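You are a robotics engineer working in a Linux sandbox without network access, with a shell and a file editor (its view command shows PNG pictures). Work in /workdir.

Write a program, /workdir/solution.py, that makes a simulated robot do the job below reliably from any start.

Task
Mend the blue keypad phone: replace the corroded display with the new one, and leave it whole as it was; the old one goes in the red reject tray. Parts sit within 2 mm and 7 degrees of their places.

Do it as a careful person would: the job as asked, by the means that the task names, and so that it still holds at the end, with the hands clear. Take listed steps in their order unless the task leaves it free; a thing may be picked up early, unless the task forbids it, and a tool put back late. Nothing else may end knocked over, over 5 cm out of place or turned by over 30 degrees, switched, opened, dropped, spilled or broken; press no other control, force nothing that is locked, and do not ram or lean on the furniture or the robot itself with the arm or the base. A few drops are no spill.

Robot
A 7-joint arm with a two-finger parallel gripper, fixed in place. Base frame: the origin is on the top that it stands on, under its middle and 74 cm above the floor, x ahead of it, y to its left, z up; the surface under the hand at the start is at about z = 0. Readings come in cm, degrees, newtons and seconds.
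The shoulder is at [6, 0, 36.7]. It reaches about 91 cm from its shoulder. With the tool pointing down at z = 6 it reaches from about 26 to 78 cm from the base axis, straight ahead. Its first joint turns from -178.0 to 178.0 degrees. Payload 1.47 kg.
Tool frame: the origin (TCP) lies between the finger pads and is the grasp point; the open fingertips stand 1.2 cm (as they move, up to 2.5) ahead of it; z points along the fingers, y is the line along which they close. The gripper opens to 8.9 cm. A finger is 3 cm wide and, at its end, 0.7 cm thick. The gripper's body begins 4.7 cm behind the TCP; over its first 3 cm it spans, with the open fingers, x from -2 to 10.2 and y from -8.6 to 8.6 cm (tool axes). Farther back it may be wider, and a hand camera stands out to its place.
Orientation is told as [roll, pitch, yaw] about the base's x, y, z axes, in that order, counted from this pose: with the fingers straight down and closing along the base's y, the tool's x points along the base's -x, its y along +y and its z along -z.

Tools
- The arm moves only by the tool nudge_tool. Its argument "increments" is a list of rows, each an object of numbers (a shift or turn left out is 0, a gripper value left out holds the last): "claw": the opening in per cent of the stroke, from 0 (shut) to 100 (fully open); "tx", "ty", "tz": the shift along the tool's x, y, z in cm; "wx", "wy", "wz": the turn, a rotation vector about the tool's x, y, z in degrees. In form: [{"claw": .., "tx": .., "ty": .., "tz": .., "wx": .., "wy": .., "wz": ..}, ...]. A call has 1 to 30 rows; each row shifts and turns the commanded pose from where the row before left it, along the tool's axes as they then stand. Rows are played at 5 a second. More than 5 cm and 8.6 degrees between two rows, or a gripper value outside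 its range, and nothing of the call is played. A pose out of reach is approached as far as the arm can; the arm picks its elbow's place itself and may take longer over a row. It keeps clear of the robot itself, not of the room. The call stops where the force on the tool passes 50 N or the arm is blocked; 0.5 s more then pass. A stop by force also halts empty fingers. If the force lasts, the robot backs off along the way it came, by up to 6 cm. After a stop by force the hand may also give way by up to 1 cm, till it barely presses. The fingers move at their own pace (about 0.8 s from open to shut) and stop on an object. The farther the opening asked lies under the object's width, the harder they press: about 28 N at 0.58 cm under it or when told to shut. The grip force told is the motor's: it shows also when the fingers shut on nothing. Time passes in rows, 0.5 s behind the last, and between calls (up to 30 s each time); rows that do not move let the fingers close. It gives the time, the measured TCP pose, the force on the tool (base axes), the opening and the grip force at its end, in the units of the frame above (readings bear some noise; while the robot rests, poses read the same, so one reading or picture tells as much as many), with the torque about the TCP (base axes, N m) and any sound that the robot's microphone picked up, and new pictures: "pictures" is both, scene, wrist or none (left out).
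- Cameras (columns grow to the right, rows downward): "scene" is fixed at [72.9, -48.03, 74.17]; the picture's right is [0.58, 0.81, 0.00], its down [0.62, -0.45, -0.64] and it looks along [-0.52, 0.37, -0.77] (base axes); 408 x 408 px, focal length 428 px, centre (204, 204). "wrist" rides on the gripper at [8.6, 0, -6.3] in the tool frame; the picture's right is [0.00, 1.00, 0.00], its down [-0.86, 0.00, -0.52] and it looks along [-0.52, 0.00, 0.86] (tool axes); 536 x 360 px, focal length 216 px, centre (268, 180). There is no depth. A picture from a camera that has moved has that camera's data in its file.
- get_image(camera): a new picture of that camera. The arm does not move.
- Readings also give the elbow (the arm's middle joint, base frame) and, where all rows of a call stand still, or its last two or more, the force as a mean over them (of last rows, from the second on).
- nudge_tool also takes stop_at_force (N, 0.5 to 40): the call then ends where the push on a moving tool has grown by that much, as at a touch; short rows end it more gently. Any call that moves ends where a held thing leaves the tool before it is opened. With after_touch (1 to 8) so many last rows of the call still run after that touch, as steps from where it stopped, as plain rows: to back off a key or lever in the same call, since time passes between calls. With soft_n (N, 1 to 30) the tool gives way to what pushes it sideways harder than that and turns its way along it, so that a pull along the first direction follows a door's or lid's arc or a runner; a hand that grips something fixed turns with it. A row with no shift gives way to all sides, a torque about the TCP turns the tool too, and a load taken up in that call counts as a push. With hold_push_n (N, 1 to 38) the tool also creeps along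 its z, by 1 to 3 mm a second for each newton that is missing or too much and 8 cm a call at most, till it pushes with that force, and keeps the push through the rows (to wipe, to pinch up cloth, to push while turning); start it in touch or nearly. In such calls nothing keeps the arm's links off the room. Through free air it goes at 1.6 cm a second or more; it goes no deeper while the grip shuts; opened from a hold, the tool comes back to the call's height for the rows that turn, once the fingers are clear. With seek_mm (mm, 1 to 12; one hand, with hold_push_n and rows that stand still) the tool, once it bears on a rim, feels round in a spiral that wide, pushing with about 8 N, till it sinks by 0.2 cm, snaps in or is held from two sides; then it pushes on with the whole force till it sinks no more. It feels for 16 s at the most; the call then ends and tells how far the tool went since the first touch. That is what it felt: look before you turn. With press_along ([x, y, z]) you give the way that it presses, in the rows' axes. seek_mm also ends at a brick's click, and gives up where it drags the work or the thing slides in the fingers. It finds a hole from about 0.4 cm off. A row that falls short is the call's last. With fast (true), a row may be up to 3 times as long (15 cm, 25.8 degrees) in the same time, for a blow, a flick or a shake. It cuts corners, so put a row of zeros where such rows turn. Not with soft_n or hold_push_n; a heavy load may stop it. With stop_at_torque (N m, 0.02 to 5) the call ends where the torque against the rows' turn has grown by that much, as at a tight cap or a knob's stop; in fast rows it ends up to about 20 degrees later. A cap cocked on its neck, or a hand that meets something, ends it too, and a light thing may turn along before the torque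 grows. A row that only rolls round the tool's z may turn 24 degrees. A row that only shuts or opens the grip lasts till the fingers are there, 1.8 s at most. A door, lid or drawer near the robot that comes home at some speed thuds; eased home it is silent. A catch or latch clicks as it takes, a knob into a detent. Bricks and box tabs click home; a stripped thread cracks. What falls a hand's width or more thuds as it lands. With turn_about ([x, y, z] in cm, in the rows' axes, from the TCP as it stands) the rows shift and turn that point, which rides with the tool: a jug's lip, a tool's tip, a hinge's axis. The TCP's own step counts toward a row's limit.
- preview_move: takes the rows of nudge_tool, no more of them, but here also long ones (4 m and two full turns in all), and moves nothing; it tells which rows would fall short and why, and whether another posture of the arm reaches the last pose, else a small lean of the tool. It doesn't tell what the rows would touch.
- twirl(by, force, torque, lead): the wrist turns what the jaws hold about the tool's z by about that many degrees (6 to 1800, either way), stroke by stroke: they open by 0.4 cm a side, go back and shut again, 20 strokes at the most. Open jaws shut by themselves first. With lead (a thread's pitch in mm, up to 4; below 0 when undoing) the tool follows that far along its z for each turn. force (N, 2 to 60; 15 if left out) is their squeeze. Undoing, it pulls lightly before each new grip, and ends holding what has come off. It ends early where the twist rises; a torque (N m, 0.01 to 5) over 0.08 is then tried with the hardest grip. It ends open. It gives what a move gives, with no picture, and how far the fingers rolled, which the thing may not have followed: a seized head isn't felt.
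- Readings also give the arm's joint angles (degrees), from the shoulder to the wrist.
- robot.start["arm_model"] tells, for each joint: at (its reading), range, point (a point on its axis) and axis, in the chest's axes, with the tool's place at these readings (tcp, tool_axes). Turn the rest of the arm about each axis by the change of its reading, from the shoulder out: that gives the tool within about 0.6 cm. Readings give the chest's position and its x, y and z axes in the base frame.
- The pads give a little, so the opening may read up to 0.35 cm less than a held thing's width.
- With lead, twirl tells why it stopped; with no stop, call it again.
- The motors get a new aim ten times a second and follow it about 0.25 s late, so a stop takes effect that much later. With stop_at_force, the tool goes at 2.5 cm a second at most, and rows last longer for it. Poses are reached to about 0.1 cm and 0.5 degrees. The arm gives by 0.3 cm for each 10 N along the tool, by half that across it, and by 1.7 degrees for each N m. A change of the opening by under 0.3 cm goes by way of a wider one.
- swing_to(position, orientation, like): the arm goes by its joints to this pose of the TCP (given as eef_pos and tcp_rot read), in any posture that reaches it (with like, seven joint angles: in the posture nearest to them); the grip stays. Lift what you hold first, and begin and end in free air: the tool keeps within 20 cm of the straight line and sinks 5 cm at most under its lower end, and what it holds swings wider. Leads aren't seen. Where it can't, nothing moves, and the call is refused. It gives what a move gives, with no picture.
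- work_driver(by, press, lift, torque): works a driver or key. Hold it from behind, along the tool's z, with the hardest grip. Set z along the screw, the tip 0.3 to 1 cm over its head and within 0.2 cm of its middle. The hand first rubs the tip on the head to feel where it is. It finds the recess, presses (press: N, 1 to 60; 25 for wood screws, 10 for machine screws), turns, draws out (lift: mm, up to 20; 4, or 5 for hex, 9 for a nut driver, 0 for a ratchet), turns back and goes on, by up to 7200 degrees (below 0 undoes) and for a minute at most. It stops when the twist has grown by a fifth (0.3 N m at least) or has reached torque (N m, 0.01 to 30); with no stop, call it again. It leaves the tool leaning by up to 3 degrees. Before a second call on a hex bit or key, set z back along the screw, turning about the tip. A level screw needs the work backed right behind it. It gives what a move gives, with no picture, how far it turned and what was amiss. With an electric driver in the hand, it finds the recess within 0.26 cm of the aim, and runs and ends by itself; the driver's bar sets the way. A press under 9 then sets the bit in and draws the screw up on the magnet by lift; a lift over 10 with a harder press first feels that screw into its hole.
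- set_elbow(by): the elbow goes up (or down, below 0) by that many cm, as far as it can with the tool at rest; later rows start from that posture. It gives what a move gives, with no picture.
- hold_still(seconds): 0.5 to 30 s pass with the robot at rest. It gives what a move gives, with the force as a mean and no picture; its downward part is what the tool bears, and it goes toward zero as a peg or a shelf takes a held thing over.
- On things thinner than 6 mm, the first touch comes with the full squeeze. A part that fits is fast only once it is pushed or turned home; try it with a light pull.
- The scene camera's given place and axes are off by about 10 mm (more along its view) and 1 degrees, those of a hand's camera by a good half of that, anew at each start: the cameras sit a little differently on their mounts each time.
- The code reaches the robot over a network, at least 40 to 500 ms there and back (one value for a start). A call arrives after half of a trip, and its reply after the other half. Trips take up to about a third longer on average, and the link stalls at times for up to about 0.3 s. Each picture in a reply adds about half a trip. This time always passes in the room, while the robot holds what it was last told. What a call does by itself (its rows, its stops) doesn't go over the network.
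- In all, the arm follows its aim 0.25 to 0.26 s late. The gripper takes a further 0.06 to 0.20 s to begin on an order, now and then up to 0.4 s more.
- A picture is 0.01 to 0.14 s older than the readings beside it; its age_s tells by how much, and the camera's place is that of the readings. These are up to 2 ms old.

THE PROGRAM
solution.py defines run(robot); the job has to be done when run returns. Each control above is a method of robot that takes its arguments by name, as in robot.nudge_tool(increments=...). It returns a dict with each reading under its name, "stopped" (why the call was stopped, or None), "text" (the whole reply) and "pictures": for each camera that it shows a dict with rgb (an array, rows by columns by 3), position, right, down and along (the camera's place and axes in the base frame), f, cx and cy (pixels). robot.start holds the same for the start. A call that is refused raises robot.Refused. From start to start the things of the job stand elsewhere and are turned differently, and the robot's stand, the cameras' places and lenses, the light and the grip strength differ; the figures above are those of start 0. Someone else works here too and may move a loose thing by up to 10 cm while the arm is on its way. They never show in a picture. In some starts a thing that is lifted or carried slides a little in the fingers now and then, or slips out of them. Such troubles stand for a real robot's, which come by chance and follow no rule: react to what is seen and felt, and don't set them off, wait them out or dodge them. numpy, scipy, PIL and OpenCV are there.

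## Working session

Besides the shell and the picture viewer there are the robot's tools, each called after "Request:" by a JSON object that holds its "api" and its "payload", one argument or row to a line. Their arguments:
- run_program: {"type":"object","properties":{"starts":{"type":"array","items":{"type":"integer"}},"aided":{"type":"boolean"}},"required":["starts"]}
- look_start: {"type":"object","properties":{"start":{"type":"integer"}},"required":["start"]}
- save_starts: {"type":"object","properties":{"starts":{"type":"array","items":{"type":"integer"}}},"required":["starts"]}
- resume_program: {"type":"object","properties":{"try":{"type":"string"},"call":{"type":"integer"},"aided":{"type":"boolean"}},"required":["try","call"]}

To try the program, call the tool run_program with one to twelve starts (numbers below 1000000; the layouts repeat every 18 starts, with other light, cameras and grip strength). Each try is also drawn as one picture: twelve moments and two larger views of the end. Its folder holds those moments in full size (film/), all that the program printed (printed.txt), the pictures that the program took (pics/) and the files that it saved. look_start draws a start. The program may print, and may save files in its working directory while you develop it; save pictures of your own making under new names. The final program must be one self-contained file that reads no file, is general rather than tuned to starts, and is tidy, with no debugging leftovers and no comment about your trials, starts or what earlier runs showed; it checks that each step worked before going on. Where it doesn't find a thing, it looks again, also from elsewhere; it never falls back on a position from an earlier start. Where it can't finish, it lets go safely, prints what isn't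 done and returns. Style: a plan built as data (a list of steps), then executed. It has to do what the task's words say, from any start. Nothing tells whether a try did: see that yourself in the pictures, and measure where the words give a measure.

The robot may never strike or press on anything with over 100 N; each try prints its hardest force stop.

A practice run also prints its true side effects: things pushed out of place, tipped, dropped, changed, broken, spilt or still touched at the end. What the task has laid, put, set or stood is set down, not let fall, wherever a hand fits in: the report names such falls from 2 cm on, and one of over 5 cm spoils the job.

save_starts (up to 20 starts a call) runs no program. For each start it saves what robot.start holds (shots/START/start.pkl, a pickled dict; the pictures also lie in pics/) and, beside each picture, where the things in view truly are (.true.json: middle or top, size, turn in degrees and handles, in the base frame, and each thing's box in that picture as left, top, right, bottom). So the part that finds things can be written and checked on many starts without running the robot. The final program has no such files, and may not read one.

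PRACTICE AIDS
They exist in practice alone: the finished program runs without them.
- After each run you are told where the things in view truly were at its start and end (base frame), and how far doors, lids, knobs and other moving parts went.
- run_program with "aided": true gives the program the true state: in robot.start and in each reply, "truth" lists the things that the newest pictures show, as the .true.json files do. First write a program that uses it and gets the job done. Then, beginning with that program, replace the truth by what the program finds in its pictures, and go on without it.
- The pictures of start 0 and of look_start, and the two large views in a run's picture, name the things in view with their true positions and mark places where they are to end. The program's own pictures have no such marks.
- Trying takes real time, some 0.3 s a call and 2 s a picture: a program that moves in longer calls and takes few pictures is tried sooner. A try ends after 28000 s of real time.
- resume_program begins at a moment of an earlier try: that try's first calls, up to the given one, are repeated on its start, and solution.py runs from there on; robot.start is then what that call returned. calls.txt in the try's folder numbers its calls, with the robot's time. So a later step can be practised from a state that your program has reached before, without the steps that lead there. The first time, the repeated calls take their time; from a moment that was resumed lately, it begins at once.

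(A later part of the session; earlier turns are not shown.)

```bash
cd /workdir && cat src/p5*.py; cat dev/build.sh dev/wrap.py dev/show.sh
```

```text
# ---------------------------------------------------------------- the job

SEEN, GLIMPSED = 0.62, 0.4
# How far a thing may be from where it is believed to be: three shifts and three turns.
FLAT = (0.5, 0.5, 0.01, 0.1, 0.1, 3)
LEVEL = (0.8, 0.8, 0.05, 0.3, 0.3, 6)
BETWEEN = (0.2, 0.1, 0.1, 1, 2, 1)
SLID = (0.6, 0.1, 0.4, 1.5, 8, 1.5)
NEARBY = (0.3, 0.3, 0.15, 1.5, 1.5, 2.5)
ANYHOW = (0.6, 0.6, 0.6, 8, 8, 6)


class Mender:
    """Finds, takes and puts the parts, and checks each time that it has worked."""

    def __init__(self, robot):
        self.arm, self.bench = Arm(robot), Bench()
        self.first_pose = self.arm.pose
        self.first_view = self.overview = self.arm.view(robot.start["pictures"]["wrist"])
        self.scene_view = View(robot.start["pictures"]["scene"], self.arm.scene)
        self.load = None

    # ---- getting about

    def way_to(self, goal, width, onward=()):
        """A free route to a pose that the arm can follow, together with the legs onward from it, or None."""
        ways = self.bench.ways(self.arm.pose, goal, width, self.load)
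        return next((way for way in itertools.islice(ways, 0, 7, 3) if self.arm.can_drive([*way, *onward])), None)

    def drive(self, way):
        self.arm.drive(way, 2.5 if self.load else 4.5)
        self.check_load()
        if not self.load:
            self.arm.unwind()

    def travel(self, goal):
        """Go to a pose by a free route; tells whether there was one."""
        way = self.way_to(goal, self.arm.width)
        if way is not None:
            self.drive(way)
        return way is not None

    def check_load(self):
        if self.load and self.arm.width < self.load.grasp.grip.width - 0.4:
            raise Slip("the part is no longer between the fingers")

    # ---- looking

    def look(self, hide_load=True):
        view = self.arm.look()
        if self.bench.leaflet.frame is not None:
            view.hide(self.bench.leaflet.corners(), 2)
        if self.load and hide_load:
            view.hide(place(self.arm.pose @ self.load.held, self.load.part.shape.edges), 6)
        return view

    def look_at(self, point, height, apart_from=None):
        """A view of a point from the nearest pose that shows it and its surroundings, or None."""
        height, steps = 7 if self.load else height, np.arange(-12, 12.1, 2)
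        spots = np.array(list(itertools.product(point[0] + steps, point[1] + steps, [height],
                                                [0], [0], range(0, 360, 30))))
        tools = twist(spots) @ DOWN
        eyes = tools @ inverse(self.first_pose) @ self.first_view.frame
        around = point + np.array([(x, y, 0) for x in (-4, 0, 4) for y in (-4, 0, 4)])
        pixels = self.first_view.project(around, eye=eyes)
        hidden = 1 - self.first_view.shows(pixels.reshape(-1, 2)).reshape(len(tools), -1).mean(axis=1)
        cost = (np.linalg.norm(eyes[:, :3, 3] - point, axis=1) + 20 * hidden + np.abs(polar(tools)[:, 5]) / 30
                + np.linalg.norm(pixels[:, 4] - self.first_view.centre, axis=1) / 40)
        usable = self.bench.passable(tools, STROKE, self.load) & (hidden < 0.5)
        if apart_from is not None:
            usable &= np.linalg.norm(eyes[:, :3, 3] - apart_from.frame[:3, 3], axis=1) > 8
        rays = twist(np.c_[np.linspace(point, eyes[usable, :3, 3], 12)[3:].reshape(-1, 3),
                           np.zeros((9 * usable.sum(), 3))])
        usable[usable] = ~collides(rays, [((-1, 1),) * 3], self.bench.obstacles()).reshape(9, -1)[1:].any(axis=0)
        if not self.load:
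            self.arm.set_opening(STROKE)
        for tool in tools[usable][np.argsort(cost[usable])][:40:5]:
            if self.travel(tool):
                return self.look()
        return None

    def confirm(self, thing, view):
        """Whether a view shows a thing about where it is believed to be; corrects its pose if so."""
        frame, score = track(thing.shape, thing.frame, [view], NEARBY if thing.seat else LEVEL)
        thing.sure = score > SEEN
        if thing.sure:
            self.note(thing, frame, [view])
        return thing.sure

    def note(self, thing, frame, views):
        """Take a measured pose as the thing's own, made exact in height where it lies flat."""
        bench, flat = self.bench, self.bench.resting(thing, frame)
        if flat is not None:
            frame = levelled(polish(thing.shape, flat, views, flat, np.array(FLAT)), flat[2, 3])
        thing.frame, thing.sure = frame, True
        if thing is bench.new_display and frame[2, 3] == STAND_TOP:
            bench.stand.frame = levelled(frame)

    def close_up(self, part, expected):
        """Pose of a part that is between the fingers.  Seen from there, it always has the same small error."""
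        view = self.look(hide_load=False)
        frame, score = track(part.shape, expected, [view], BETWEEN)
        if score < 0.9 or np.abs(offset(expected, frame) / BETWEEN).max() > 1.5:
            frame, score = max((frame, score), track(part.shape, expected, [view], SLID), key=lambda fit: fit[1])
            frame = polish(part.shape, frame, [view], frame, np.array(BETWEEN))
        if score < SEEN:
            raise Trouble(f"the {part.name} cannot be made out between the fingers")
        return frame

    def likely_spots(self, thing, heights):
        """Points to look at for a thing, and from how high: its last place, hints from afar, then all around."""
        if thing.frame is not None:
            yield thing.frame[:3, 3], 10
        afar = self.arm.look_from_afar()
        if self.bench.leaflet.frame is not None:
            afar.hide(self.bench.leaflet.corners(), 2)
        for view in (afar, self.overview):
            for frame, score in search(thing.shape, view, heights, LEVEL, 2)[:1]:
                if score > GLIMPSED:
                    yield frame[:3, 3], 10
        for spot in ((0, 0), (17, 3), (-20, 0), (0, -12), (-20, -12), (17, -12), (20, 14), (-35, 0), (30, 0)):
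            yield place(self.bench.phone.frame, np.array([[*spot, 0]]))[0], 18

    def find(self, thing):
        """Search for a thing until two close views agree on its pose."""
        heights, spread = ((0, 0.6, 1.3, 2.0, 2.7, 3.5), ANYHOW) if thing.seat else ((0,), LEVEL)
        for point, height in self.likely_spots(thing, heights):
            for _ in range(3):
                first = self.look_at(point, height)
                found = search(thing.shape, first, heights, spread) if first else []
                if not found or found[0][1] < GLIMPSED:
                    break
                moved = np.linalg.norm(found[0][0][:2, 3] - point[:2])
                point, was_close, height = found[0][0][:3, 3], height == 10 and moved < 4, 10
                if was_close:
                    second = self.look_at(point, height, first)
                    views = [first, second] if second else [first]
                    found += search(thing.shape, second, heights, spread, 2) if second else []
                    frame, score = max((track(thing.shape, frame, views, spread) for frame, _ in found),
                                       key=lambda fit: fit[1])
                    if score > SEEN:
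                        return self.note(thing, track(thing.shape, frame, views, np.multiply(spread, 0.5))[0], views)
                    break
        raise Lost(f"the {thing.name} was not found")

    # ---- the first look round

    def rise_over(self, point):
        """Go above a point, higher than anything on the bench, and turn the camera outward there."""
        start, goal = polar(self.arm.pose), polar(pose(*point) @ DOWN)
        up = np.r_[start[0], max(start[1], 31), max(start[2], 32), start[3:]]
        across = np.r_[goal[0], max(goal[1], 31), up[2:]]
        self.drive(legs([start, up, across, np.r_[across[:2], 32, 0, 0, 0]]))

    def find_phone(self):
        """Find the phone and the leaflet from high up."""
        bench, arm = self.bench, self.arm
        hints = [hint for view in (self.first_view, self.scene_view) for hint in search(PHONE, view, [0], LEVEL, 2)]
        frame, score = max(hints, key=lambda hint: hint[1], default=(None, 0))
        self.rise_over(frame[:3, 3] if score > SEEN else self.scene_view.lift(self.scene_view.centre[None], 0)[0])
        overhead = arm.pose
        for turn in (0, 70, -70):
            arm.move(overhead @ pose(yaw=turn), 4)
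            view = arm.look()
            for thing in (bench.phone, bench.leaflet):
                found = search(thing.shape, view, [0], LEVEL, 4) if thing.frame is None else []
                if found and found[0][1] > 0.68:
                    thing.frame = levelled(found[0][0])
                    if thing is bench.phone:
                        self.overview = view
                        view.learn_table(thing.frame)
                        self.scene_view.learn_table(thing.frame)
            if bench.phone.frame is not None and bench.leaflet.frame is not None:
                break
        if bench.phone.frame is None:
            raise Lost("the phone was not found")

    def survey(self):
        """Measure the phone closely, the camera's own error with it, and chart the free table around it."""
        bench, views = self.bench, [self.overview]
        bearing, radius = polar(bench.phone.frame @ DOWN)[:2]
        for aside, out, height, turn in ((0, 5, 19, 0), (-2, 2, 11, 90), (0, 2, 9, 0), (2, 2, 11, -90)):
            station = np.array([bearing + np.degrees(aside / radius), max(radius, 22) + out, height, 0, 0, turn])
            if self.travel(from_polar(station)):
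                views.append(self.arm.look())
        phone = calibrate(views, bench.phone.frame)
        if len(views) < 3 or quality(PHONE, phone, views) < SEEN:
            raise Trouble("the phone could not be measured")
        bench.phone.frame = max((phone, phone @ pose(yaw=180)),
                                key=lambda frame: quality(COVER, frame @ bench.cover.seat.frame, views[1:]))
        for part in (bench.cover, bench.housing, bench.board, bench.old_display):
            part.frame = bench.phone.frame @ part.seat.frame
            part.sure = part.seated = True
        if bench.leaflet.frame is not None:
            bench.leaflet.frame = levelled(track(LEAFLET, bench.leaflet.frame, views, LEVEL)[0])
        for view in views:
            bench.chart(view)
            if bench.leaflet.frame is not None:
                view.hide(bench.leaflet.corners(), 2)

    def find_supplies(self):
        for thing in (self.bench.new_display, self.bench.tray):
            self.find(thing)

    # ---- taking

    def choose(self, part, target):
        """The best grasp with which the part can be taken and brought to the target, and the way to it."""
        bench, goals = self.bench, target.goals()

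        def cost(grasp):
            other_side = target.exact and (goals[0] @ grasp.frame)[:3, 0] @ part.seat.tool[:3, 0] < 0
            return grasp.grip.cost + abs(polar(part.frame @ grasp.frame)[5]) / 60 + 3 * other_side

        for grasp in sorted((grasp for grasp in part.grasps if fits_phone(grasp.grip) or not target.exact), key=cost):
            tool, load = part.frame @ grasp.frame, Load(part, grasp, inverse(grasp.frame))
            approach, lifted = line(tool @ BACK, tool, 0.5), raised(tool, 1.2)
            if not (bench.has_room(approach, part, grasp.opening).all() and in_reach(lifted[None])[0]
                    and bench.has_room(tool[None], part, grasp.grip.width)[0]):
                continue
            places = list(itertools.islice(target.approaches(goals, load), 4))
            way = self.way_to(tool @ BACK, grasp.opening, [approach, lifted[None]]) if places else None
            for goal, over in places if way is not None else ():
                carry = next(bench.ways(self.leave(lifted, load), over, grasp.grip.width, load), None)
                if carry is not None and self.arm.can_drive([*way, *carry, (goal @ grasp.frame)[None]]):
                    return grasp, way
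        return None

    def leave(self, lifted, load):
        """The pose from which a part that has just been lifted is carried off."""
        over = self.bench.over(raised(lifted, -0.9), load)
        return lifted if over is None else over

    def take(self, part, grasp, way):
        """Go to the part, look at it once more, grip it and lift it."""
        arm, grip, expected = self.arm, grasp.grip, part.frame
        arm.set_opening(grasp.opening)
        self.drive(way)
        if not self.confirm(part, self.look()) or distance(part.frame, expected) > 0.8:
            raise Trouble(f"the {part.name} is not where it was")
        tool, part.sure = part.frame @ grasp.frame, False
        arm.move(tool @ pose(z=-2.0))
        touched = arm.feel(tool, tool[:3, 2], 0.4 if grip.feel else 0.05)
        miss = offset(tool, arm.pose)
        if touched and miss[2] < -0.3:
            raise Trouble(f"the fingers met something beside the {part.name}")
        if part.seat.seen is None:
            part.seat.seen, part.seat.tool = self.close_up(part, part.frame), tool
        part.seated = False
        arm.set_opening(grip.width - 0.6)
        if abs(arm.width - grip.width) > 0.35:
            arm.set_opening(grasp.opening)
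            raise Trouble(f"the fingers did not close on the {part.name}")
        self.load = Load(part, grasp, inverse(grasp.frame @ pose(x=miss[0], z=miss[2])))
        arm.move(raised(arm.pose, 1.2), 0.12)
        self.check_load()
        arm.move(self.leave(arm.pose, self.load), 0.5)

    # ---- putting

    def carry(self, target):
        """Bring the load over the best free goal of the target; gives that goal."""
        self.load.part.frame = self.arm.pose @ self.load.held
        for goal, over in itertools.islice(target.approaches(target.goals(), self.load), 6):
            if self.travel(over):
                return goal
        raise Trouble(f"there is no way to carry the {self.load.part.name} to its place")

    def put(self, target):
        """Set the load down at the target, where things may have been moved meanwhile, and let go of it."""
        bench, part = self.bench, self.load.part
        for _ in range(3):
            goal = self.carry(target)
            if target.base is bench.tray:
                before = bench.tray.frame
                if not self.confirm(bench.tray, self.look()):
                    self.find(bench.tray)
                if distance(before, bench.tray.frame) > 0.5:
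                    continue
            tool = goal @ inverse(self.load.held)
            touched = self.arm.feel(tool, SINK, 0.6)
            self.check_load()
            if touched and self.arm.pose[2, 3] < tool[2, 3] + 0.7:
                self.release()
                self.arm.move(self.arm.pose @ BACK, 0.7)
                self.confirm(part, self.look())
                return
            self.arm.move(raised(tool, CRUISE + 0.2))
            for thing in [target.base] if target.base else [bench.tray, bench.new_display]:
                if thing is not part:
                    self.find(thing)
        raise Trouble(f"the {part.name} could not be set down")

    def release(self):
        part, grasp, held = self.load
        part.frame, self.load = self.arm.pose @ held, None
        self.arm.set_opening(grasp.opening)

    def fit(self, target):
        """Put the load into its seat in the phone, and check that it lies there as it did, and has latched."""
        arm, part, snaps = self.arm, self.load.part, self.arm.snaps
        self.carry(target)
        self.insert(target)
        if part.seat.latches and arm.snaps == snaps:
            arm.sink(0.7, 12)
        self.release()
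        part.frame = self.close_up(part, part.frame)
        aside, above, _ = target.miss(part.frame)
        arm.move(arm.pose @ BACK, 0.7)
        part.sure = self.confirm(part, self.look())
        if not part.seat.latches:
            part.seated = aside < 0.17 and above < 0.11
        elif aside < 0.25 and above < 0.6:
            part.seated = arm.snaps > snaps or self.press_home(part)
        if not part.seated:
            raise Trouble(f"the {part.name} does not lie in its seat")

    def insert(self, target):
        """Lower the load into its seat, at spots farther and farther from the aim until it goes all the way."""
        arm, (part, grasp, _) = self.arm, self.load
        clear, play = (1.0, 0.35) if part.seat.latches else (0.5, 0.075)
        for attempt in range(14):
            held = inverse(arm.pose) @ self.close_up(part, arm.pose @ self.load.held)
            self.load = Load(part, grasp, held)
            goal = part.seat.seen @ pose(yaw=137.5 * attempt) @ pose(0.045 * attempt ** 0.5) @ pose(yaw=-137.5 * attempt)
            if not self.bench.has_room(raised(goal @ inverse(held), 0.15)[None], part, grasp.grip.width, grasp.opening)[0]:
                raise Trouble(f"the {part.name} has slid too far in the fingers")
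            arm.line_up(raised(goal, clear), held)
            arm.sink(clear + 0.4)
            self.check_load()
            if target.miss(arm.pose @ held)[2] < play:
                return
            arm.move(raised(arm.pose, clear + 0.2), 0.15)
        raise Trouble(f"the {part.name} does not go into its seat")

    def press_home(self, part):
        """Press a part down with the shut fingertips; tells whether its latches snapped."""
        arm, snaps, top = self.arm, self.arm.snaps, part.shape.solids[:, 2, 1].max()
        tool = min((part.seat.seen @ pose(z=top + fingertip(0), yaw=side) @ DOWN for side in (0, 180)),
                   key=lambda tool: abs(polar(tool)[5]))
        if self.travel(raised(tool, 2.0)):
            arm.set_opening(0)
            for force in (20, 32):
                if arm.snaps == snaps:
                    arm.feel(tool, SINK, 1.6, force)
            arm.move(raised(tool, 2.0))
        return arm.snaps > snaps

    # ---- mishaps

    def resting_place(self, part):
        return (OnBattery if part is self.bench.board else OnTable)(self.bench, part)

    def lay_down(self):
        """Lower the load where it is until it rests on something, and let go."""
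        self.arm.feel(raised(self.arm.pose, -(self.arm.pose @ self.load.held)[2, 3]), SINK, 0.3)
        self.release()

    def recover(self, trouble):
        """After a mishap, end with empty fingers above the bench."""
        if self.load:
            part = self.load.part
            try:
                if not isinstance(trouble, Slip):
                    return self.put(self.resting_place(part))
            except Slip:
                pass
            except Trouble:
                with contextlib.suppress(Trouble):
                    if self.load:
                        self.lay_down()
            if self.load:
                self.release()
            part.frame, part.sure = levelled(part.frame), False
        for _ in range(2):
            with contextlib.suppress(Trouble):
                return self.arm.move(self.arm.pose @ pose(z=min(0, max(-3.5, self.arm.pose[2, 3] - 9))))

    # ---- the steps

    def transfer(self, name, destination):
        """Bring a part to its destination, whatever slips or shifts on the way."""
        part = getattr(self.bench, name)
        target = destination(self.bench, part)
        for _ in range(14):
            try:
                if not (part.sure or part.seated):
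                    self.find(part)
                if target.reached():
                    return
                for stop in (target, self.resting_place(part)):
                    choice = self.choose(part, stop)
                    if choice:
                        self.take(part, *choice)
                        (self.fit if stop.exact else self.put)(stop)
                        break
                else:
                    part.sure = False
                    raise Trouble(f"there is no way to take hold of the {part.name}")
            except Lost:
                raise
            except Trouble as trouble:
                print(f"Trying again: {trouble}.")
                self.recover(trouble)
        raise Trouble(f"the {part.name} could not be brought to its place")

    def stand_clear(self):
        """Lift the open hand well above the work."""
        station = polar(self.arm.pose)
        self.arm.set_opening(STROKE)
        self.travel(from_polar(np.r_[station[0], max(station[1], 28), max(station[2], 18), 0, 0, 0]))


Step = namedtuple("Step", "title action arguments", defaults=((),))
PLAN = [
    Step("find the phone", Mender.find_phone),
    Step("measure the phone and the room around it", Mender.survey),
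    Step("find the new display and the reject tray", Mender.find_supplies),
    Step("take off the battery cover", Mender.transfer, ("cover", OnTable)),
    Step("take out the inner housing with the battery", Mender.transfer, ("housing", OnTable)),
    Step("lift out the circuit board", Mender.transfer, ("board", OnBattery)),
    Step("put the corroded display in the reject tray", Mender.transfer, ("old_display", InTray)),
    Step("seat the new display", Mender.transfer, ("new_display", InPhone)),
    Step("put the circuit board back on its pins", Mender.transfer, ("board", InPhone)),
    Step("snap the inner housing back", Mender.transfer, ("housing", InPhone)),
    Step("snap the battery cover back", Mender.transfer, ("cover", InPhone)),
    Step("move the hand clear", Mender.stand_clear),
]


def run(robot):
    mender = Mender(robot)
    for index, step in enumerate(PLAN):
        try:
            step.action(mender, *step.arguments)
        except (Trouble, robot.Refused) as trouble:
            print(f"Stopped: {trouble}.")
            print("Not done:", "; ".join(later.title for later in PLAN[index:]) + ".")
            with contextlib.suppress(Trouble, robot.Refused):
                mender.recover(trouble)
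            return
        print(f"Done: {step.title}.")
#!/bin/bash
cd /workdir; cat src/p[1-5].py > final.py
if [ "$1" = final ]; then cp final.py solution.py; else cat final.py dev/wrap.py "$@" > solution.py; fi
python -c "import ast;ast.parse(open('solution.py').read())" && wc -l final.py


# ======== DEV HARNESS
import pickle, time, traceback, functools
np.set_printoptions(precision=2, suppress=True, linewidth=200)
_LOG = open('log.txt', 'w'); _T0 = time.process_time(); _S = dict(t=0, n=0, W={}, m=None, depth=0)
_print = print
def log(*a): _print('[%5.0f c%3d cpu%4.0f]' % (_S['t'], _S['n'], time.process_time() - _T0), *a, file=_LOG, flush=True)
def print(*a): log('PRINT', *a); _print(*a)
NAMES = {id(COVER): 'blue battery cover', id(HOUSING): 'grey inner housing', id(BOARD): 'red circuit board', id(OLD_DISPLAY): 'corroded display',
         id(NEW_DISPLAY): 'new display', id(TRAY): 'red reject tray', id(LEAFLET): 'leaflet', id(PHONE): 'phone fascia'}
def PF(F):
    m = _S['m']; P = m.bench.phone.frame if m and m.bench.phone.frame is not None else np.eye(4)
    G = inverse(P) @ F; return '(%.2f %.2f %.2f yaw %.1f tilt %.1f)' % (*G[:3, 3], heading(G), tilt(G))
def TR(shape):
    t = _S['W'].get(NAMES.get(id(shape)))
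    return '' if not t else 'TRUE ' + PF(pose(*t['centre'][:2], t['foot_top_z'][0], yaw=t['yaw']))[:-9] + 'tilt %s)' % t['tilt']
class Spy:
    def __init__(s, r): s.r = r; s.start = r.start; s.Refused = r.Refused
    def __getattr__(s, name):
        def call(**k):
            if name == 'nudge_tool' and 'inject' in globals(): 
                o = inject(s, k)
                if o: return o
            o = getattr(s.r, name)(**k); _S['n'] += name != 'preview_move'; _S['t'] = o.get('t', _S['t'])
            for t in o.get('truth') or []: _S['W'][t['name']] = t
            extra = [x for x in o['text'].split('\n') if x.startswith(('heard', 'the '))]
            if name == 'preview_move':
                if 'would fall short' in o: log('      preview', len(k['increments']), o['would fall short'][:110])
            elif name == 'nudge_tool':
                if extra or (o['stopped'] and 'changed by' not in o['stopped']): log('      EVENT', o['stopped'], extra)
            elif name == 'swing_to': log('      swing', np.array(k['like']).round(), np.array(o['joint angles']).round(), extra or '')
            elif name == 'get_image':
                m = _S['m']; log('      picture', k['camera'], extra or '')
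                pickle.dump(dict(pic=o['pictures'][k['camera']], truth=o.get('truth'), pose=m.arm.pose, width=m.arm.width, error=m.arm.wrist.error, table=m.arm.wrist.table,
                                 things={t.name: t.frame for t in m.bench.things}, load=m.load and (m.load.part.name, m.load.held)), open('%03d.pkl' % _S['n'], 'wb'))
            return o
        return call
def _wrap(owner, name, after=None, before=None):
    f = getattr(owner, name) if owner else globals()[name]
    @functools.wraps(f)
    def g(*a, **k):
        if before: before(*a, **k)
        _S['depth'] += name in ('search', 'calibrate')
        try: r = f(*a, **k)
        finally: _S['depth'] -= name in ('search', 'calibrate')
        if after: after(r, *a, **k)
        return r
    setattr(owner, name, g) if owner else globals().__setitem__(name, g)
_wrap(None, 'track', lambda r, sh, st, v, sp: _S['depth'] or log('    track', NAMES.get(id(sh)), len(v), 'q %.2f' % r[1], PF(r[0]), 'from', PF(st), TR(sh)))
_wrap(None, 'search', lambda r, sh, *a: log('    search', NAMES.get(id(sh)), ' '.join('%.2f %s' % (q, PF(F)) for F, q in r), TR(sh)))
_wrap(None, 'calibrate', lambda r, v, p: log('    calibrate', len(v), offset(np.eye(4), v[0].camera.error), 'phone', r[:3, 3], heading(r), 'q', [round(quality(PHONE, r, [x]), 2) for x in v],
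      'dir', [round(quality(COVER, r @ pose(z=3.3, yaw=y), v[1:]), 3) for y in (0, 180)], v[0].camera.table))
_wrap(Mender, 'choose', lambda r, m, part, t: log('  choose', part.name, type(t).__name__, r and (tuple(r[0].grip), r[0].opening, 'psi %.0f' % polar(part.frame @ r[0].frame)[5])))
_wrap(Mender, 'carry', lambda r, m, t: log('  carried to', PF(r), 'at', PF(m.arm.pose @ m.load.held)))
_wrap(Mender, 'look_at', lambda r, m, p, h, a=None: log('  look_at', PF(pose(*p)), h, r and (PF(m.arm.pose), 'psi %.0f' % polar(m.arm.pose)[5])))
_wrap(Mender, 'close_up', lambda r, m, p, e: log('  close_up', offset(e, r), 'vs seen', p.seat.seen is not None and offset(p.seat.seen, r), 'in tool', offset(m.arm.pose @ DOWN, r), 'w', m.arm.width))
_wrap(Mender, 'press_home', lambda r, m, p: log('  pressed', r))
_wrap(Mender, 'note', lambda r, m, t, f, v: log('    noted', t.name, PF(t.frame), TR(t.shape)))
_wrap(Mender, 'drive', lambda r, m, w: log('      joints', m.arm.joints.round()))
_wrap(InPhone, 'miss', lambda r, t, f: log('    miss', np.array(r), offset(t.part.seat.seen, f)))
_wrap(Arm, 'line_up', lambda r, a, g, h: log('    lined', offset(g, a.pose @ h)))
_wrap(Arm, 'sink', lambda r, a, d, f=2.5: d > .31 and log('    sink', r, 'F', f, 'z %.2f' % a.pose[2, 3]))
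_wrap(Arm, 'feel', lambda r, a, g, d, b, f=2.5: log('    feel', r, 'F', f, 'miss', (inverse(_S['m'].bench.phone.frame)[:3, :3] @ (a.pose[:3, 3] - g[:3, 3])), _S['m'].load and PF(a.pose @ _S['m'].load.held)))
_wrap(Mender, '__init__', None, lambda m, r: _S.__setitem__('m0', m))
_init = Mender.__init__
def _i(m, r): _init(m, r); _S['m'] = m
Mender.__init__ = _i
_run = run
def run(robot):
    try: _run(Spy(robot))
    except Exception: log(traceback.format_exc()); _print(traceback.format_exc()[-1500:])
    log('END')
#!/bin/bash
# brief log of runs matching $1
for d in /workdir/runs/$1*; do echo "=== $d"; grep -v "picture\|  track\|  search\|joints\|look_at\|Done:" $d/log.txt | sed 's/np.float64//g; s/ cpu *[0-9]*\]/]/; s/  */ /g' | cut -c1-${2:-200}; done
```

```bash
cd /workdir && cat dev/kin.py dev/lay.py; python dev/lay.py 2>/dev/null | head -40; ls dev runs | head -120
```

```text
import numpy as np
from scipy.spatial.transform import Rotation as Rot
class Kin:
    def __init__(s,start):
        m=start['arm_model']; s.at=np.array(m['at']); s.lim=np.array(m['range'])
        s.pt=np.array(m['point'])+[0,0,36.7]; s.ax=np.array(m['axis']); s.ax/=np.linalg.norm(s.ax,axis=1)[:,None]
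        s.tcp=np.array(m['tcp'])+[0,0,36.7]; s.Rt=np.array(m['tool_axes']).T
    def fk(s,q):
        R=np.eye(3);t=np.zeros(3);P=[];A=[]
        for i in range(7):
            P.append(R@s.pt[i]+t);A.append(R@s.ax[i])
            r=Rot.from_rotvec(s.ax[i]*np.radians(q[i]-s.at[i])).as_matrix()
            t=t+R@(s.pt[i]-r@s.pt[i]);R=R@r
        return R@s.tcp+t,R@s.Rt,np.array(P),np.array(A)
import json,numpy as np,glob
def lay(i):
    W={}
    for c in('wrist','scene'):
        for t in json.load(open(f'/workdir/shots/{i}/pics/000_{c}.true.json'))['things']: W[t['name']]=t
    return W
if __name__=='__main__':
  for i in range(18):
    W=lay(i); t=W.get('blue battery cover'); o=np.array(t['centre'][:2]); a=np.radians(t['yaw']); R=np.array([[np.cos(a),np.sin(a)],[-np.sin(a),np.cos(a)]])
    s=f"{i:2d} phone {o} yaw {t['yaw']:6.1f} J1 {np.round(R@([6,0]-o),0)} |"
    for n in('new display','red reject tray'):
        if n in W:
            u=W[n]; s+=f" {n[:3]} base {u['centre'][:2]} r={np.hypot(u['centre'][0]-6,u['centre'][1]):.1f} rel {np.round(R@(u['centre'][:2]-o),1)} {(u['yaw']-t['yaw']+180)%360-180:.0f} |"
    print(s)
 0 phone [ 35. -10.] yaw    0.0 J1 [-29.  10.] | new base [54.2, -9.5] r=49.1 rel [19.2  0.5] 17 | red base [16.5, -15.5] r=18.7 rel [-18.5  -5.5] -7 |
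 1 phone [ 17.7 -24.7] yaw  135.0 J1 [26. -9.] | new base [6.0, -16.9] r=16.9 rel [13.8  2.8] 28 |
 2 phone [ 10.6 -24.7] yaw  135.0 J1 [ 21. -14.] | new base [-7.5, -15.8] r=20.8 rel [19.1  6.5] 11 | red base [23.9, -41.2] r=44.9 rel [-21.1   2.3] 32 |
 3 phone [ 10.6 -24.7] yaw  135.0 J1 [ 21. -14.] | new base [-4.5, -16.7] r=19.7 rel [16.3  5. ] -15 | red base [25.2, -35.2] r=40.1 rel [-17.7  -2.9] -29 |
 4 phone [ 25. -10.] yaw  180.0 J1 [ 19. -10.] | new base [7.0, -16.1] r=16.1 rel [18.   6.1] -2 |
 5 phone [ 10.6 -24.7] yaw  135.0 J1 [ 21. -14.] | new base [-5.2, -16.7] r=20.1 rel [16.8  5.5] -27 | red base [26.2, -40.6] r=45.3 rel [-22.3   0.2] 38 |
 6 phone [24.7 10.6] yaw -135.0 J1 [21. -6.] | new base [20.7, -2.5] r=14.9 rel [12.1  6.4] 12 | red base [37.9, 19.9] r=37.6 rel [-15.9   2.8] -8 |
 7 phone [ 10.6 -24.7] yaw  135.0 J1 [ 21. -14.] | new base [-2.7, -19.6] r=21.4 rel [13.   5.8] 28 | red base [27.5, -44.9] r=49.8 rel [-26.2   2.3] -12 |
 8 phone [ 17.7 -24.7] yaw  135.0 J1 [26. -9.] | new base [6.2, -16.9] r=16.9 rel [13.6  2.6] -36 | red base [28.2, -39.6] r=45.4 rel [-18.    3.1] -15 |
 9 phone [24.7 17.7] yaw -135.0 J1 [26. -1.] | new base [24.3, -4.7] r=18.9 rel [16.1 15.6] 10 | red base [34.0, 34.5] r=44.4 rel [-18.5  -5.3] 0 |
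10 phone [24.7 17.7] yaw -135.0 J1 [26. -1.] | new base [18.1, 2.0] r=12.3 rel [15.8  6.4] 31 | red base [37.7, 37.7] r=49.3 rel [-23.3  -4.9] 23 |
11 phone [ 10. -35.] yaw  -90.0 J1 [-35.  -4.] | new base [12.7, -55.8] r=56.2 rel [20.8  2.7] 36 | red base [12.3, -18.6] r=19.6 rel [-16.4   2.3] -25 |
12 phone [ 17.7 -24.7] yaw  135.0 J1 [26. -9.] | new base [1.6, -18.1] r=18.6 rel [16.1  6.7] -24 | red base [34.8, -41.6] r=50.6 rel [-24.   -0.1] -36 |
13 phone [ 17.7 -24.7] yaw  135.0 J1 [26. -9.] | new base [4.8, -19.1] r=19.1 rel [13.1  5.2] -13 |
14 phone [ 14.1 -28.3] yaw  135.0 J1 [ 26. -14.] | new base [3.0, -18.1] r=18.3 rel [15.1  0.6] -31 | red base [35.2, -40.3] r=49.8 rel [-23.4  -6.4] 9 |
15 phone [ 17.7 -24.7] yaw  135.0 J1 [26. -9.] | new base [1.2, -18.1] r=18.7 rel [16.3  7. ] -3 | red base [36.6, -41.1] r=51.2 rel [-25.   -1.8] 16 |
16 phone [35. 10.] yaw    0.0 J1 [-29. -10.] | new base [56.5, 7.8] r=51.1 rel [21.5 -2.2] -32 | red base [16.5, 14.2] r=17.7 rel [-18.5   4.2] 15 |
17 phone [30. -5.] yaw  180.0 J1 [24. -5.] | new base [16.7, -5.6] r=12.1 rel [13.3  0.6] 39 |
dev:
build.sh
calib0.py
col.py
col2.py
e0.npy
e1.py
e10.py
e11.py
e12.py
e13.py
e14.py
e15.py
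e16.npy
e16.py
e17.py
e18.py
e19.py
e2.py
e20.py
e3.py
e4.py
e5.py
e6.py
e7.py
e8.py
e9.py
geo.py
geofit.py
kin.py
lay.py
lib.py
lib2.py
mont.py
orth.py
show.sh
src_v1
t1.py
t2.py
t3.py
t4.py
t5.py
t6.py
t7.py
t8.py
vt.py
wrap.py

runs:
002_start0
003_start0
004_start0
005_start0
006_start0
007_start0
008_start0
009_start0
010_start0
010_start11
010_start16
010_start18
011_start17
011_start6
012_start0
013_start16
014_start16
015_start16
016_start16
017_start16
018_start16
019_start16
020_start10
020_start17
020_start4
020_start9
021_start10
021_start17
021_start4
021_start9
022_start16
022_start29
023_start16
024_start16
025_start16
026_start16
027_start16
028_start0
029_start0
029_start3
030_start16
031_start16
031_start2
```

```bash
cd /workdir && grep -v "picture\|  track\|  search" runs/031_start2/log.txt | sed 's/np.float64//g; s/ cpu *[0-9]*\]/]/; s/  */ /g' | cut -c1-190 | head -150
```

```text
[ 6 c 1] joints [-76. -32. -3. 147. -2. 65. 2.]
[ 7 c 3] PRINT Done: find the phone.
[ 12 c 4] joints [-75. -18. -5. 160. -2. 37. 2.]
[ 16 c 6] joints [-62. -4. -24. 167. -6. 17. -86.]
[ 20 c 8] joints [-59. 2. -19. 168. 3. 10. -2.]
[ 23 c 10] joints [-60. -5. -16. 168. -5. 16. 94.]
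[ 23 c 11] calibrate 5 [-0.29 0.21 0.33 -0.23 0.52 0.49] phone [ 10.6 -24.78 0. ] -44.8310442009093 q [(1.06), (0.94), (0.97), (0.77), (0.89)] dir [(0.828), (0.999)] [ 0.08 -0.2 4.89]
[ 23 c 11] PRINT Done: measure the phone and the room around it.
[ 32 c 14] joints [-94. -14. -50. 177. -41. 16. 18.]
[ 32 c 15] look_at (18.20 7.31 0.59 yaw -135.2 tilt 0.0) 10 ('(18.26 7.17 9.94 yaw 104.4 tilt 0.4)', 'psi 8')
[ 34 c 16] preview 7 row 1, 2, 3, 4, 5, 6, 7 (row 1: the arm would meet the robot's body; short by 0.4 cm and 11.0 degrees; another
[ 40 c 18] swing [-121. -10. 0. 178. 0. 12. 89.] [-119. -11. -2. 178. -1. 13. 89.] 
[ 40 c 18] joints [-119. -11. -2. 178. -1. 13. 89.]
[ 40 c 19] look_at (19.72 5.55 -0.22 yaw -135.2 tilt 0.0) 10 ('(15.32 7.11 9.99 yaw 15.1 tilt 0.2)', 'psi -89')
[ 40 c 19] noted new display (19.18 6.44 1.30 yaw 10.2 tilt 0.0) TRUE (19.17 6.39 1.30 yaw 10.8 tilt 0)
[ 51 c 22] joints [-66. 19. -1. 137. 1. 24. -8.]
[ 51 c 23] look_at (-22.03 1.88 -0.04 yaw -135.2 tilt 0.0) 10 ('(-19.23 1.89 9.94 yaw 165.0 tilt 0.0)', 'psi 7')
[ 56 c 25] joints [-53. 18. -14. 138. 10. 24. 45.]
[ 56 c 26] look_at (-21.06 2.33 -0.09 yaw -135.2 tilt 0.0) 10 ('(-18.24 2.24 10.01 yaw 104.4 tilt 0.2)', 'psi -53')
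[ 56 c 26] noted reject tray (-21.09 2.41 0.00 yaw 31.7 tilt 0.0) TRUE (-21.01 2.26 0.00 yaw 31.8 tilt 0)
[ 56 c 26] PRINT Done: find the new display and the reject tray.
[ 56 c 26] choose battery cover OnTable ((5.6, 0.1, 0, 0.0, False, 0, False, 0.0), 6.6, 'psi 35')
[ 63 c 28] joints [-68. -2. -12. 172. -1. 10. -34.]
[ 63 c 29] noted battery cover (0.13 -0.02 3.30 yaw -0.0 tilt 0.0) TRUE (0.06 -0.06 3.30 yaw -0.2 tilt 0)
[ 67 c 31] feel False F 2.5 miss [ 0.12 -0.06 -0.1 ] None
[ 67 c 32] close_up [-0.16 0.02 0.03 -0.14 0.05 0.01] vs seen False in tool [ 0.28 -0.07 -2.16 0.24 0.54 -179.95] w 6.61
[ 69 c 33] EVENT None ['heard: pop']
[ 76 c 36] joints [-41. 22. -5. 145. 9. 13. -11.]
[ 76 c 36] carried to (-18.00 -12.00 0.00 yaw -0.0 tilt 0.0) at (-17.96 -12.00 3.32 yaw 0.3 tilt 0.2)
[ 80 c 37] feel True F 2.5 miss [-0.01 -0.04 0.05] (-18.01 -12.04 0.05 yaw -0.1 tilt 0.2)
[ 83 c 40] noted battery cover (-18.18 -12.00 0.00 yaw 0.0 tilt 0.0) TRUE (-18.08 -12.03 0.00 yaw -0.2 tilt 0)
[ 83 c 40] PRINT Done: take off the battery cover.
[ 83 c 40] choose inner housing OnTable ((5.4, 0.4, 0, 0.0, False, 0, False, 0.0), 6.4, 'psi 35')
[ 87 c 42] joints [-62. 1. -17. 172. 2. 7. -36.]
[ 87 c 43] noted inner housing (-0.01 0.02 1.90 yaw 0.1 tilt 0.0) TRUE (0.06 -0.06 1.90 yaw -0.2 tilt 0)
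[ 91 c 45] feel False F 2.5 miss [ 0.05 0.11 -0.01] None
[ 91 c 46] close_up [-0.02 -0.02 0.02 -0.45 0.1 -0.02] vs seen False in tool [ 0.06 0.12 -2.6 -0.16 0.24 -179.96] w 6.4
[ 96 c 48] EVENT None ['heard: pop']
[ 99 c 50] joints [-50. 7. 7. 175. 26. -2. -24.]
[ 99 c 50] carried to (-1.50 -12.00 0.00 yaw -0.0 tilt 0.0) at (-1.42 -11.95 3.26 yaw 0.1 tilt 0.3)
[ 102 c 51] feel True F 2.5 miss [-0.14 0.03 0.08] (-1.65 -11.97 0.08 yaw 0.1 tilt 0.3)
[ 106 c 54] noted inner housing (-1.64 -11.97 0.00 yaw 0.3 tilt 0.0) TRUE (-1.61 -12.01 0.00 yaw -0.2 tilt 0)
[ 106 c 54] PRINT Done: take out the inner housing with the battery.
[ 106 c 54] choose circuit board OnBattery ((4.5, -0.35, -1.2, 0.0, False, 0, False, 1.2), 5.5, 'psi 33')
[ 109 c 56] joints [-56. 3. -19. 170. 8. 7. -39.]
[ 109 c 57] noted circuit board (-0.05 0.00 2.50 yaw 0.1 tilt 0.0) TRUE (0.13 0.01 2.50 yaw -0.2 tilt 0)
[ 113 c 59] feel False F 2.5 miss [-0.07 -0.1 0.1 ] None
[ 113 c 60] close_up [ 0.03 -0.01 0.02 0.08 0.06 -0.13] vs seen False in tool [ -1.31 -0.09 -2.09 0.37 0.45 179.72] w 5.55
[ 121 c 64] joints [-58. 10. 20. 174. 43. -4. -37.]
[ 121 c 64] carried to (0.16 -11.96 2.00 yaw 0.3 tilt 0.0) at (0.25 -12.06 3.26 yaw 0.6 tilt 0.3)
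[ 124 c 65] feel True F 2.5 miss [-0.05 0.13 0.02] (0.11 -11.83 2.02 yaw 0.2 tilt 0.2)
[ 128 c 68] noted circuit board (0.19 -11.78 2.00 yaw 0.5 tilt 0.0) TRUE (0.30 -11.80 2.00 yaw 0.8 tilt 0)
[ 128 c 68] PRINT Done: lift out the circuit board.
[ 128 c 68] choose corroded display InTray ((3.8, 0.15, 0, 0.0, False, 0, False, 0.0), 4.8, 'psi 31')
[ 132 c 71] swing [-107. 28. 41. 144. 84. -18. -112.] [-125. 37. 63. 146. 113. -36. -140.] 
[ 132 c 71] joints [-125. 37. 63. 146. 113. -36. -140.]
[ 132 c 72] noted corroded display (-3.03 0.02 2.00 yaw -0.0 tilt 0.0) TRUE (-2.98 0.02 2.00 yaw -0.2 tilt 0)
[ 137 c 74] feel False F 2.5 miss [0.02 0.09 0.04] None
[ 137 c 75] close_up [ 0.02 -0.01 -0.03 -0.34 -0.33 0.05] vs seen False in tool [ -0. 0.1 -2.65 -0.51 0.53 -179.9 ] w 4.85
[ 145 c 79] joints [-102. 64. 57. 101. 115. -56. -154.]
[ 145 c 79] carried to (-21.09 2.41 0.40 yaw 1.7 tilt 0.0) at (-21.05 2.21 3.15 yaw 1.7 tilt 0.1)
[ 145 c 80] noted reject tray (-21.19 2.21 0.00 yaw 31.6 tilt 0.0) TRUE (-21.01 2.26 0.00 yaw 31.8 tilt 0)
[ 148 c 81] feel True F 2.5 miss [0.04 0.15 0.02] (-21.05 2.56 0.42 yaw 1.7 tilt 0.1)
[ 151 c 84] noted corroded display (-21.06 2.60 0.40 yaw 1.9 tilt 0.0) TRUE (-21.01 2.55 0.40 yaw 1.8 tilt 0)
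[ 151 c 84] PRINT Done: put the corroded display in the reject tray.
[ 151 c 84] choose new display InPhone None
[ 151 c 84] preview 15 row 14, 15 (row 14: the arm would meet the robot's body; short by 2.8 cm and 0.0 degrees; no clear posture rea
[ 151 c 84] preview 21 row 21 (row 21: the arm would meet the robot's body; short by 2.3 cm and 0.0 degrees; no clear posture reaches
[ 151 c 84] preview 19 row 19 (row 19: the arm would meet the robot's body; short by 2.2 cm and 0.0 degrees; no clear posture reaches
[ 151 c 84] choose new display OnTable None
[ 151 c 84] PRINT Trying again: there is no way to take hold of the new display.
[ 156 c 86] preview 15 row 13 (row 13: joint 1, 7 at its end (1 is at the shoulder); short by 2.6 cm and 5.0 degrees; no clear postur
[ 156 c 86] preview 19 row 14, 15, 16, 17, 19 (row 14: joint 1, 7 at its end (1 is at the shoulder); short by 2.1 cm and 3.0 degrees;
[ 156 c 86] preview 14 row 12 (row 12: joint 1, 7 at its end (1 is at the shoulder); short by 3.8 cm and 5.0 degrees; another posture
[ 156 c 86] preview 14 row 12, 13 (row 12: joint 1, 7 at its end (1 is at the shoulder); short by 2.3 cm and 4.0 degrees; another pos
[ 156 c 86] preview 18 row 13, 14, 15 (row 13: joint 1, 7 at its end (1 is at the shoulder); short by 3.7 cm and 4.0 degrees; another
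[ 156 c 86] preview 22 row 22 (row 22: the arm would meet the robot's body; short by 1.4 cm and 0.0 degrees; no clear posture reaches
[ 156 c 86] preview 22 row 12, 13, 14, 15, 16, 17, 18, 19, 20, 22 (row 12: joint 1, 7 at its end (1 is at the shoulder); short by 2.6
[ 156 c 86] preview 26 row 13, 14, 15, 16, 17, 18, 19, 20, 21, 22, 23, 26 (row 13: joint 1, 7 at its end (1 is at the shoulder); shor
[ 169 c 89] swing [-144. 14. 30. 149. 118. -12. -23.] [-154. 16. 44. 150. 150. -22. -54.] 
[ 169 c 89] joints [-154. 16. 44. 150. 150. -22. -54.]
[ 169 c 90] look_at (19.18 6.44 1.30 yaw -135.2 tilt 0.0) 10 ('(14.75 7.83 9.86 yaw 14.7 tilt 0.1)', 'psi -90')
[ 173 c 92] PRINT Trying again: the hand did not get where it was sent.
[ 175 c 94] preview 4 row 1, 2, 3, 4 (row 1: the arm would meet the robot's body; short by 1.2 cm and 12.0 degrees; no clear posture
[ 175 c 94] preview 4 row 1, 2, 3, 4 (row 1: the arm would meet the robot's body; short by 1.5 cm and 12.0 degrees; no clear posture
[ 175 c 94] preview 4 row 1, 2, 3, 4 (row 1: the arm would meet the robot's body; short by 2.0 cm and 12.0 degrees; no clear posture
[ 179 c 96] swing [-164. 16. 46. 153. 101. -13. -132.] [-176. 19. 62. 153. 136. -24. -165.] 
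[ 179 c 96] joints [-176. 19. 62. 153. 136. -24. -165.]
[ 179 c 97] look_at (19.18 6.44 1.30 yaw -135.2 tilt 0.0) 10 ('(17.71 8.00 10.02 yaw 134.9 tilt 0.1)', 'psi 37')
[ 182 c 98] preview 5 row 4, 5 (row 4: the arm would meet the robot's body; short by 0.0 cm and 7.0 degrees; no clear posture reache
[ 182 c 98] preview 5 row 4, 5 (row 4: the arm would meet the robot's body; short by 0.0 cm and 9.0 degrees; no clear posture reache
[ 182 c 98] preview 5 row 5 (row 5: the arm would meet the robot's body; short by 0.6 cm and 8.0 degrees; no clear posture reaches t
[ 187 c100] swing [-142. 14. 28. 149. 121. -12. -58.] [-166. 18. 58. 152. 139. -24. -72.] 
[ 188 c101] swing [-155. 16. 43. 152. 104. -13. -39.] [-173. 22. 66. 153. 130. -26. -62.] 
[ 188 c102] swing [-159. 18. 49. 153. 96. -15. -29.] [-173. 22. 66. 153. 130. -26. -62.] 
[ 188 c102] joints [-173. 22. 66. 153. 130. -26. -62.]
[ 188 c103] look_at (19.25 6.35 1.15 yaw -135.2 tilt 0.0) 10 ('(14.94 7.71 10.00 yaw 44.8 tilt 0.1)', 'psi -60')
[ 188 c103] noted new display (19.19 6.43 1.30 yaw 10.5 tilt 0.0) TRUE (19.17 6.39 1.30 yaw 10.8 tilt 0)
[ 188 c103] choose new display InPhone None
[ 188 c103] preview 5 row 2, 3, 4, 5 (row 2: the arm would meet the robot's body; short by 0.3 cm and 4.0 degrees; no clear posture 
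[ 188 c103] preview 7 row 5, 6, 7 (row 5: the arm would meet the robot's body; short by 1.1 cm and 2.0 degrees; no clear posture rea
[ 188 c103] preview 7 row 5, 6, 7 (row 5: the arm would meet the robot's body; short by 1.3 cm and 2.0 degrees; no clear posture rea
[ 188 c103] choose new display OnTable None
[ 188 c103] PRINT Trying again: there is no way to take hold of the new display.
[ 194 c105] preview 5 row 2, 3, 4, 5 (row 2: the arm would meet the robot's body; short by 0.5 cm and 5.0 degrees; no clear posture 
[ 194 c105] preview 5 row 3, 4, 5 (row 3: the arm would meet the robot's body; short by 1.3 cm and 14.0 degrees; no clear posture re
[ 194 c105] preview 7 row 7 (row 7: the arm would meet the robot's body; short by 1.3 cm and 3.0 degrees; no clear posture reaches t
[ 199 c107] swing [-164. 16. 46. 153. 102. -13. -133.] [-176. 18. 61. 153. 137. -24. -166.] 
[ 199 c107] joints [-176. 18. 61. 153. 137. -24. -166.]
[ 199 c108] look_at (19.19 6.43 1.30 yaw -135.2 tilt 0.0) 10 ('(17.84 7.80 9.99 yaw 134.6 tilt 0.2)', 'psi 37')
[ 202 c109] preview 5 row 4, 5 (row 4: the arm would meet the robot's body; short by 0.0 cm and 6.0 degrees; no clear posture reache
[ 202 c109] preview 5 row 4, 5 (row 4: the arm would meet the robot's body; short by 0.0 cm and 5.0 degrees; no clear posture reache
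[ 202 c109] preview 5 row 5 (row 5: the arm would meet the robot's body; short by 0.5 cm and 7.0 degrees; no clear posture reaches t
[ 208 c111] swing [-136. 13. 21. 148. 128. -12. -35.] [-161. 16. 51. 150. 145. -23. -48.] 
[ 209 c112] swing [-151. 15. 39. 150. 110. -13. -15.] [-165. 18. 57. 151. 140. -24. -43.] 
[ 209 c112] joints [-165. 18. 57. 151. 140. -24. -43.]
[ 209 c113] look_at (19.10 6.40 1.53 yaw -135.2 tilt 0.0) 10 ('(14.87 7.81 10.03 yaw 14.9 tilt 0.1)', 'psi -90')
[ 209 c113] noted new display (19.18 6.42 1.30 yaw 10.6 tilt 0.0) TRUE (19.17 6.39 1.30 yaw 10.8 tilt 0)
[ 209 c113] choose new display InPhone None
[ 209 c113] preview 5 row 3, 4, 5 (row 3: the arm would meet the robot's body; short by 1.0 cm and 9.0 degrees; no clear posture rea
[ 209 c113] preview 6 row 4, 5, 6 (row 4: the arm would meet the robot's body; short by 1.1 cm and 3.0 degrees; no clear posture rea
[ 209 c113] preview 6 row 4, 5, 6 (row 4: the arm would meet the robot's body; short by 1.3 cm and 3.0 degrees; no clear posture rea
[ 209 c113] choose new display OnTable None
[ 209 c113] PRINT Trying again: there is no way to take hold of the new display.
[ 215 c115] preview 8 row 3, 4, 5, 6, 7, 8 (row 3: the arm would meet the robot's body; short by 0.7 cm and 11.0 degrees; no clear p
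[ 215 c115] preview 8 row 3, 4, 5, 6, 7, 8 (row 3: the arm would meet the robot's body; short by 0.5 cm and 8.0 degrees; no clear po
[ 215 c115] preview 10 row 10 (row 10: the arm would meet the robot's body; short by 1.2 cm and 3.0 degrees; no clear posture reaches
[ 220 c117] swing [-164. 16. 46. 153. 101. -13. -132.] [-176. 18. 62. 153. 136. -24. -165.] 
[ 220 c117] joints [-176. 18. 62. 153. 136. -24. -165.]
[ 220 c118] look_at (19.18 6.42 1.30 yaw -135.2 tilt 0.0) 10 ('(17.77 7.83 10.01 yaw 135.0 tilt 0.1)', 'psi 37')
[ 222 c119] preview 5 row 4, 5 (row 4: the arm would meet the robot's body; short by 0.0 cm and 11.0 degrees; no clear posture reach
[ 222 c119] preview 5 row 4, 5 (row 4: the arm would meet the robot's body; short by 0.0 cm and 13.0 degrees; no clear posture reach
[ 222 c119] preview 5 row 5 (row 5: the arm would meet the robot's body; short by 0.8 cm and 9.0 degrees; no clear posture reaches t
[ 222 c119] preview 10 row 4, 5, 6, 7, 8, 9, 10 (row 4: the arm would meet the robot's body; short by 0.0 cm and 5.0 degrees; no clea
[ 222 c119] preview 10 row 5, 6, 7, 8, 9, 10 (row 5: the arm would meet the robot's body; short by 0.0 cm and 10.0 degrees; no clear 
[ 222 c119] preview 10 row 5, 6, 7, 8, 9, 10 (row 5: the arm would meet the robot's body; short by 0.0 cm and 7.0 degrees; no clear p
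[ 222 c119] preview 6 row 5, 6 (row 5: the arm would meet the robot's body; short by 3.2 cm and 9.0 degrees; no clear posture reache
[ 222 c119] preview 6 row 1, 6 (row 1: joint 1, 7 at its end (1 is at the shoulder); short by 1.0 cm and 3.0 degrees; no clear postu
[ 222 c119] preview 7 row 1, 2, 3, 4, 7 (row 1: joint 1, 7 at its end (1 is at the shoulder); short by 2.9 cm and 0.0 degrees; no cl
[ 226 c121] swing [-170. 15. 30. 147. 119. -13. -141.] [-176. 16. 38. 147. 154. -22. -175.] 
[ 226 c121] joints [-176. 16. 38. 147. 154. -22. -175.]
[ 226 c122] look_at (19.50 6.23 0.81 yaw -135.2 tilt 0.0) 10 ('(25.20 9.10 10.11 yaw 104.7 tilt 0.3)', 'psi 26')
[ 226 c122] noted new display (19.18 6.43 1.30 yaw 10.6 tilt 0.0) TRUE (19.17 6.39 1.30 yaw 10.8 tilt 0)
[ 226 c122] choose new display InPhone None
[ 226 c122] preview 11 row 9, 10, 11 (row 9: the arm would meet the robot's body; short by 1.8 cm and 2.0 degrees; no clear posture r
[ 226 c122] preview 14 row 12, 13, 14 (row 12: the arm would meet the robot's body; short by 0.5 cm and 1.0 degrees; no clear posture
[ 226 c122] preview 14 row 1, 2, 13, 14 (row 1: joint 1, 7 at its end (1 is at the shoulder); short by 2.9 cm and 4.0 degrees; no cle
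[ 226 c122] choose new display OnTable None
[ 226 c122] PRINT Trying again: there is no way to take hold of the new display.
[ 231 c124] preview 2 row 2 (row 2: the arm would meet the robot's body; short by 1.2 cm and 0.0 degrees; no clear posture reaches t
```

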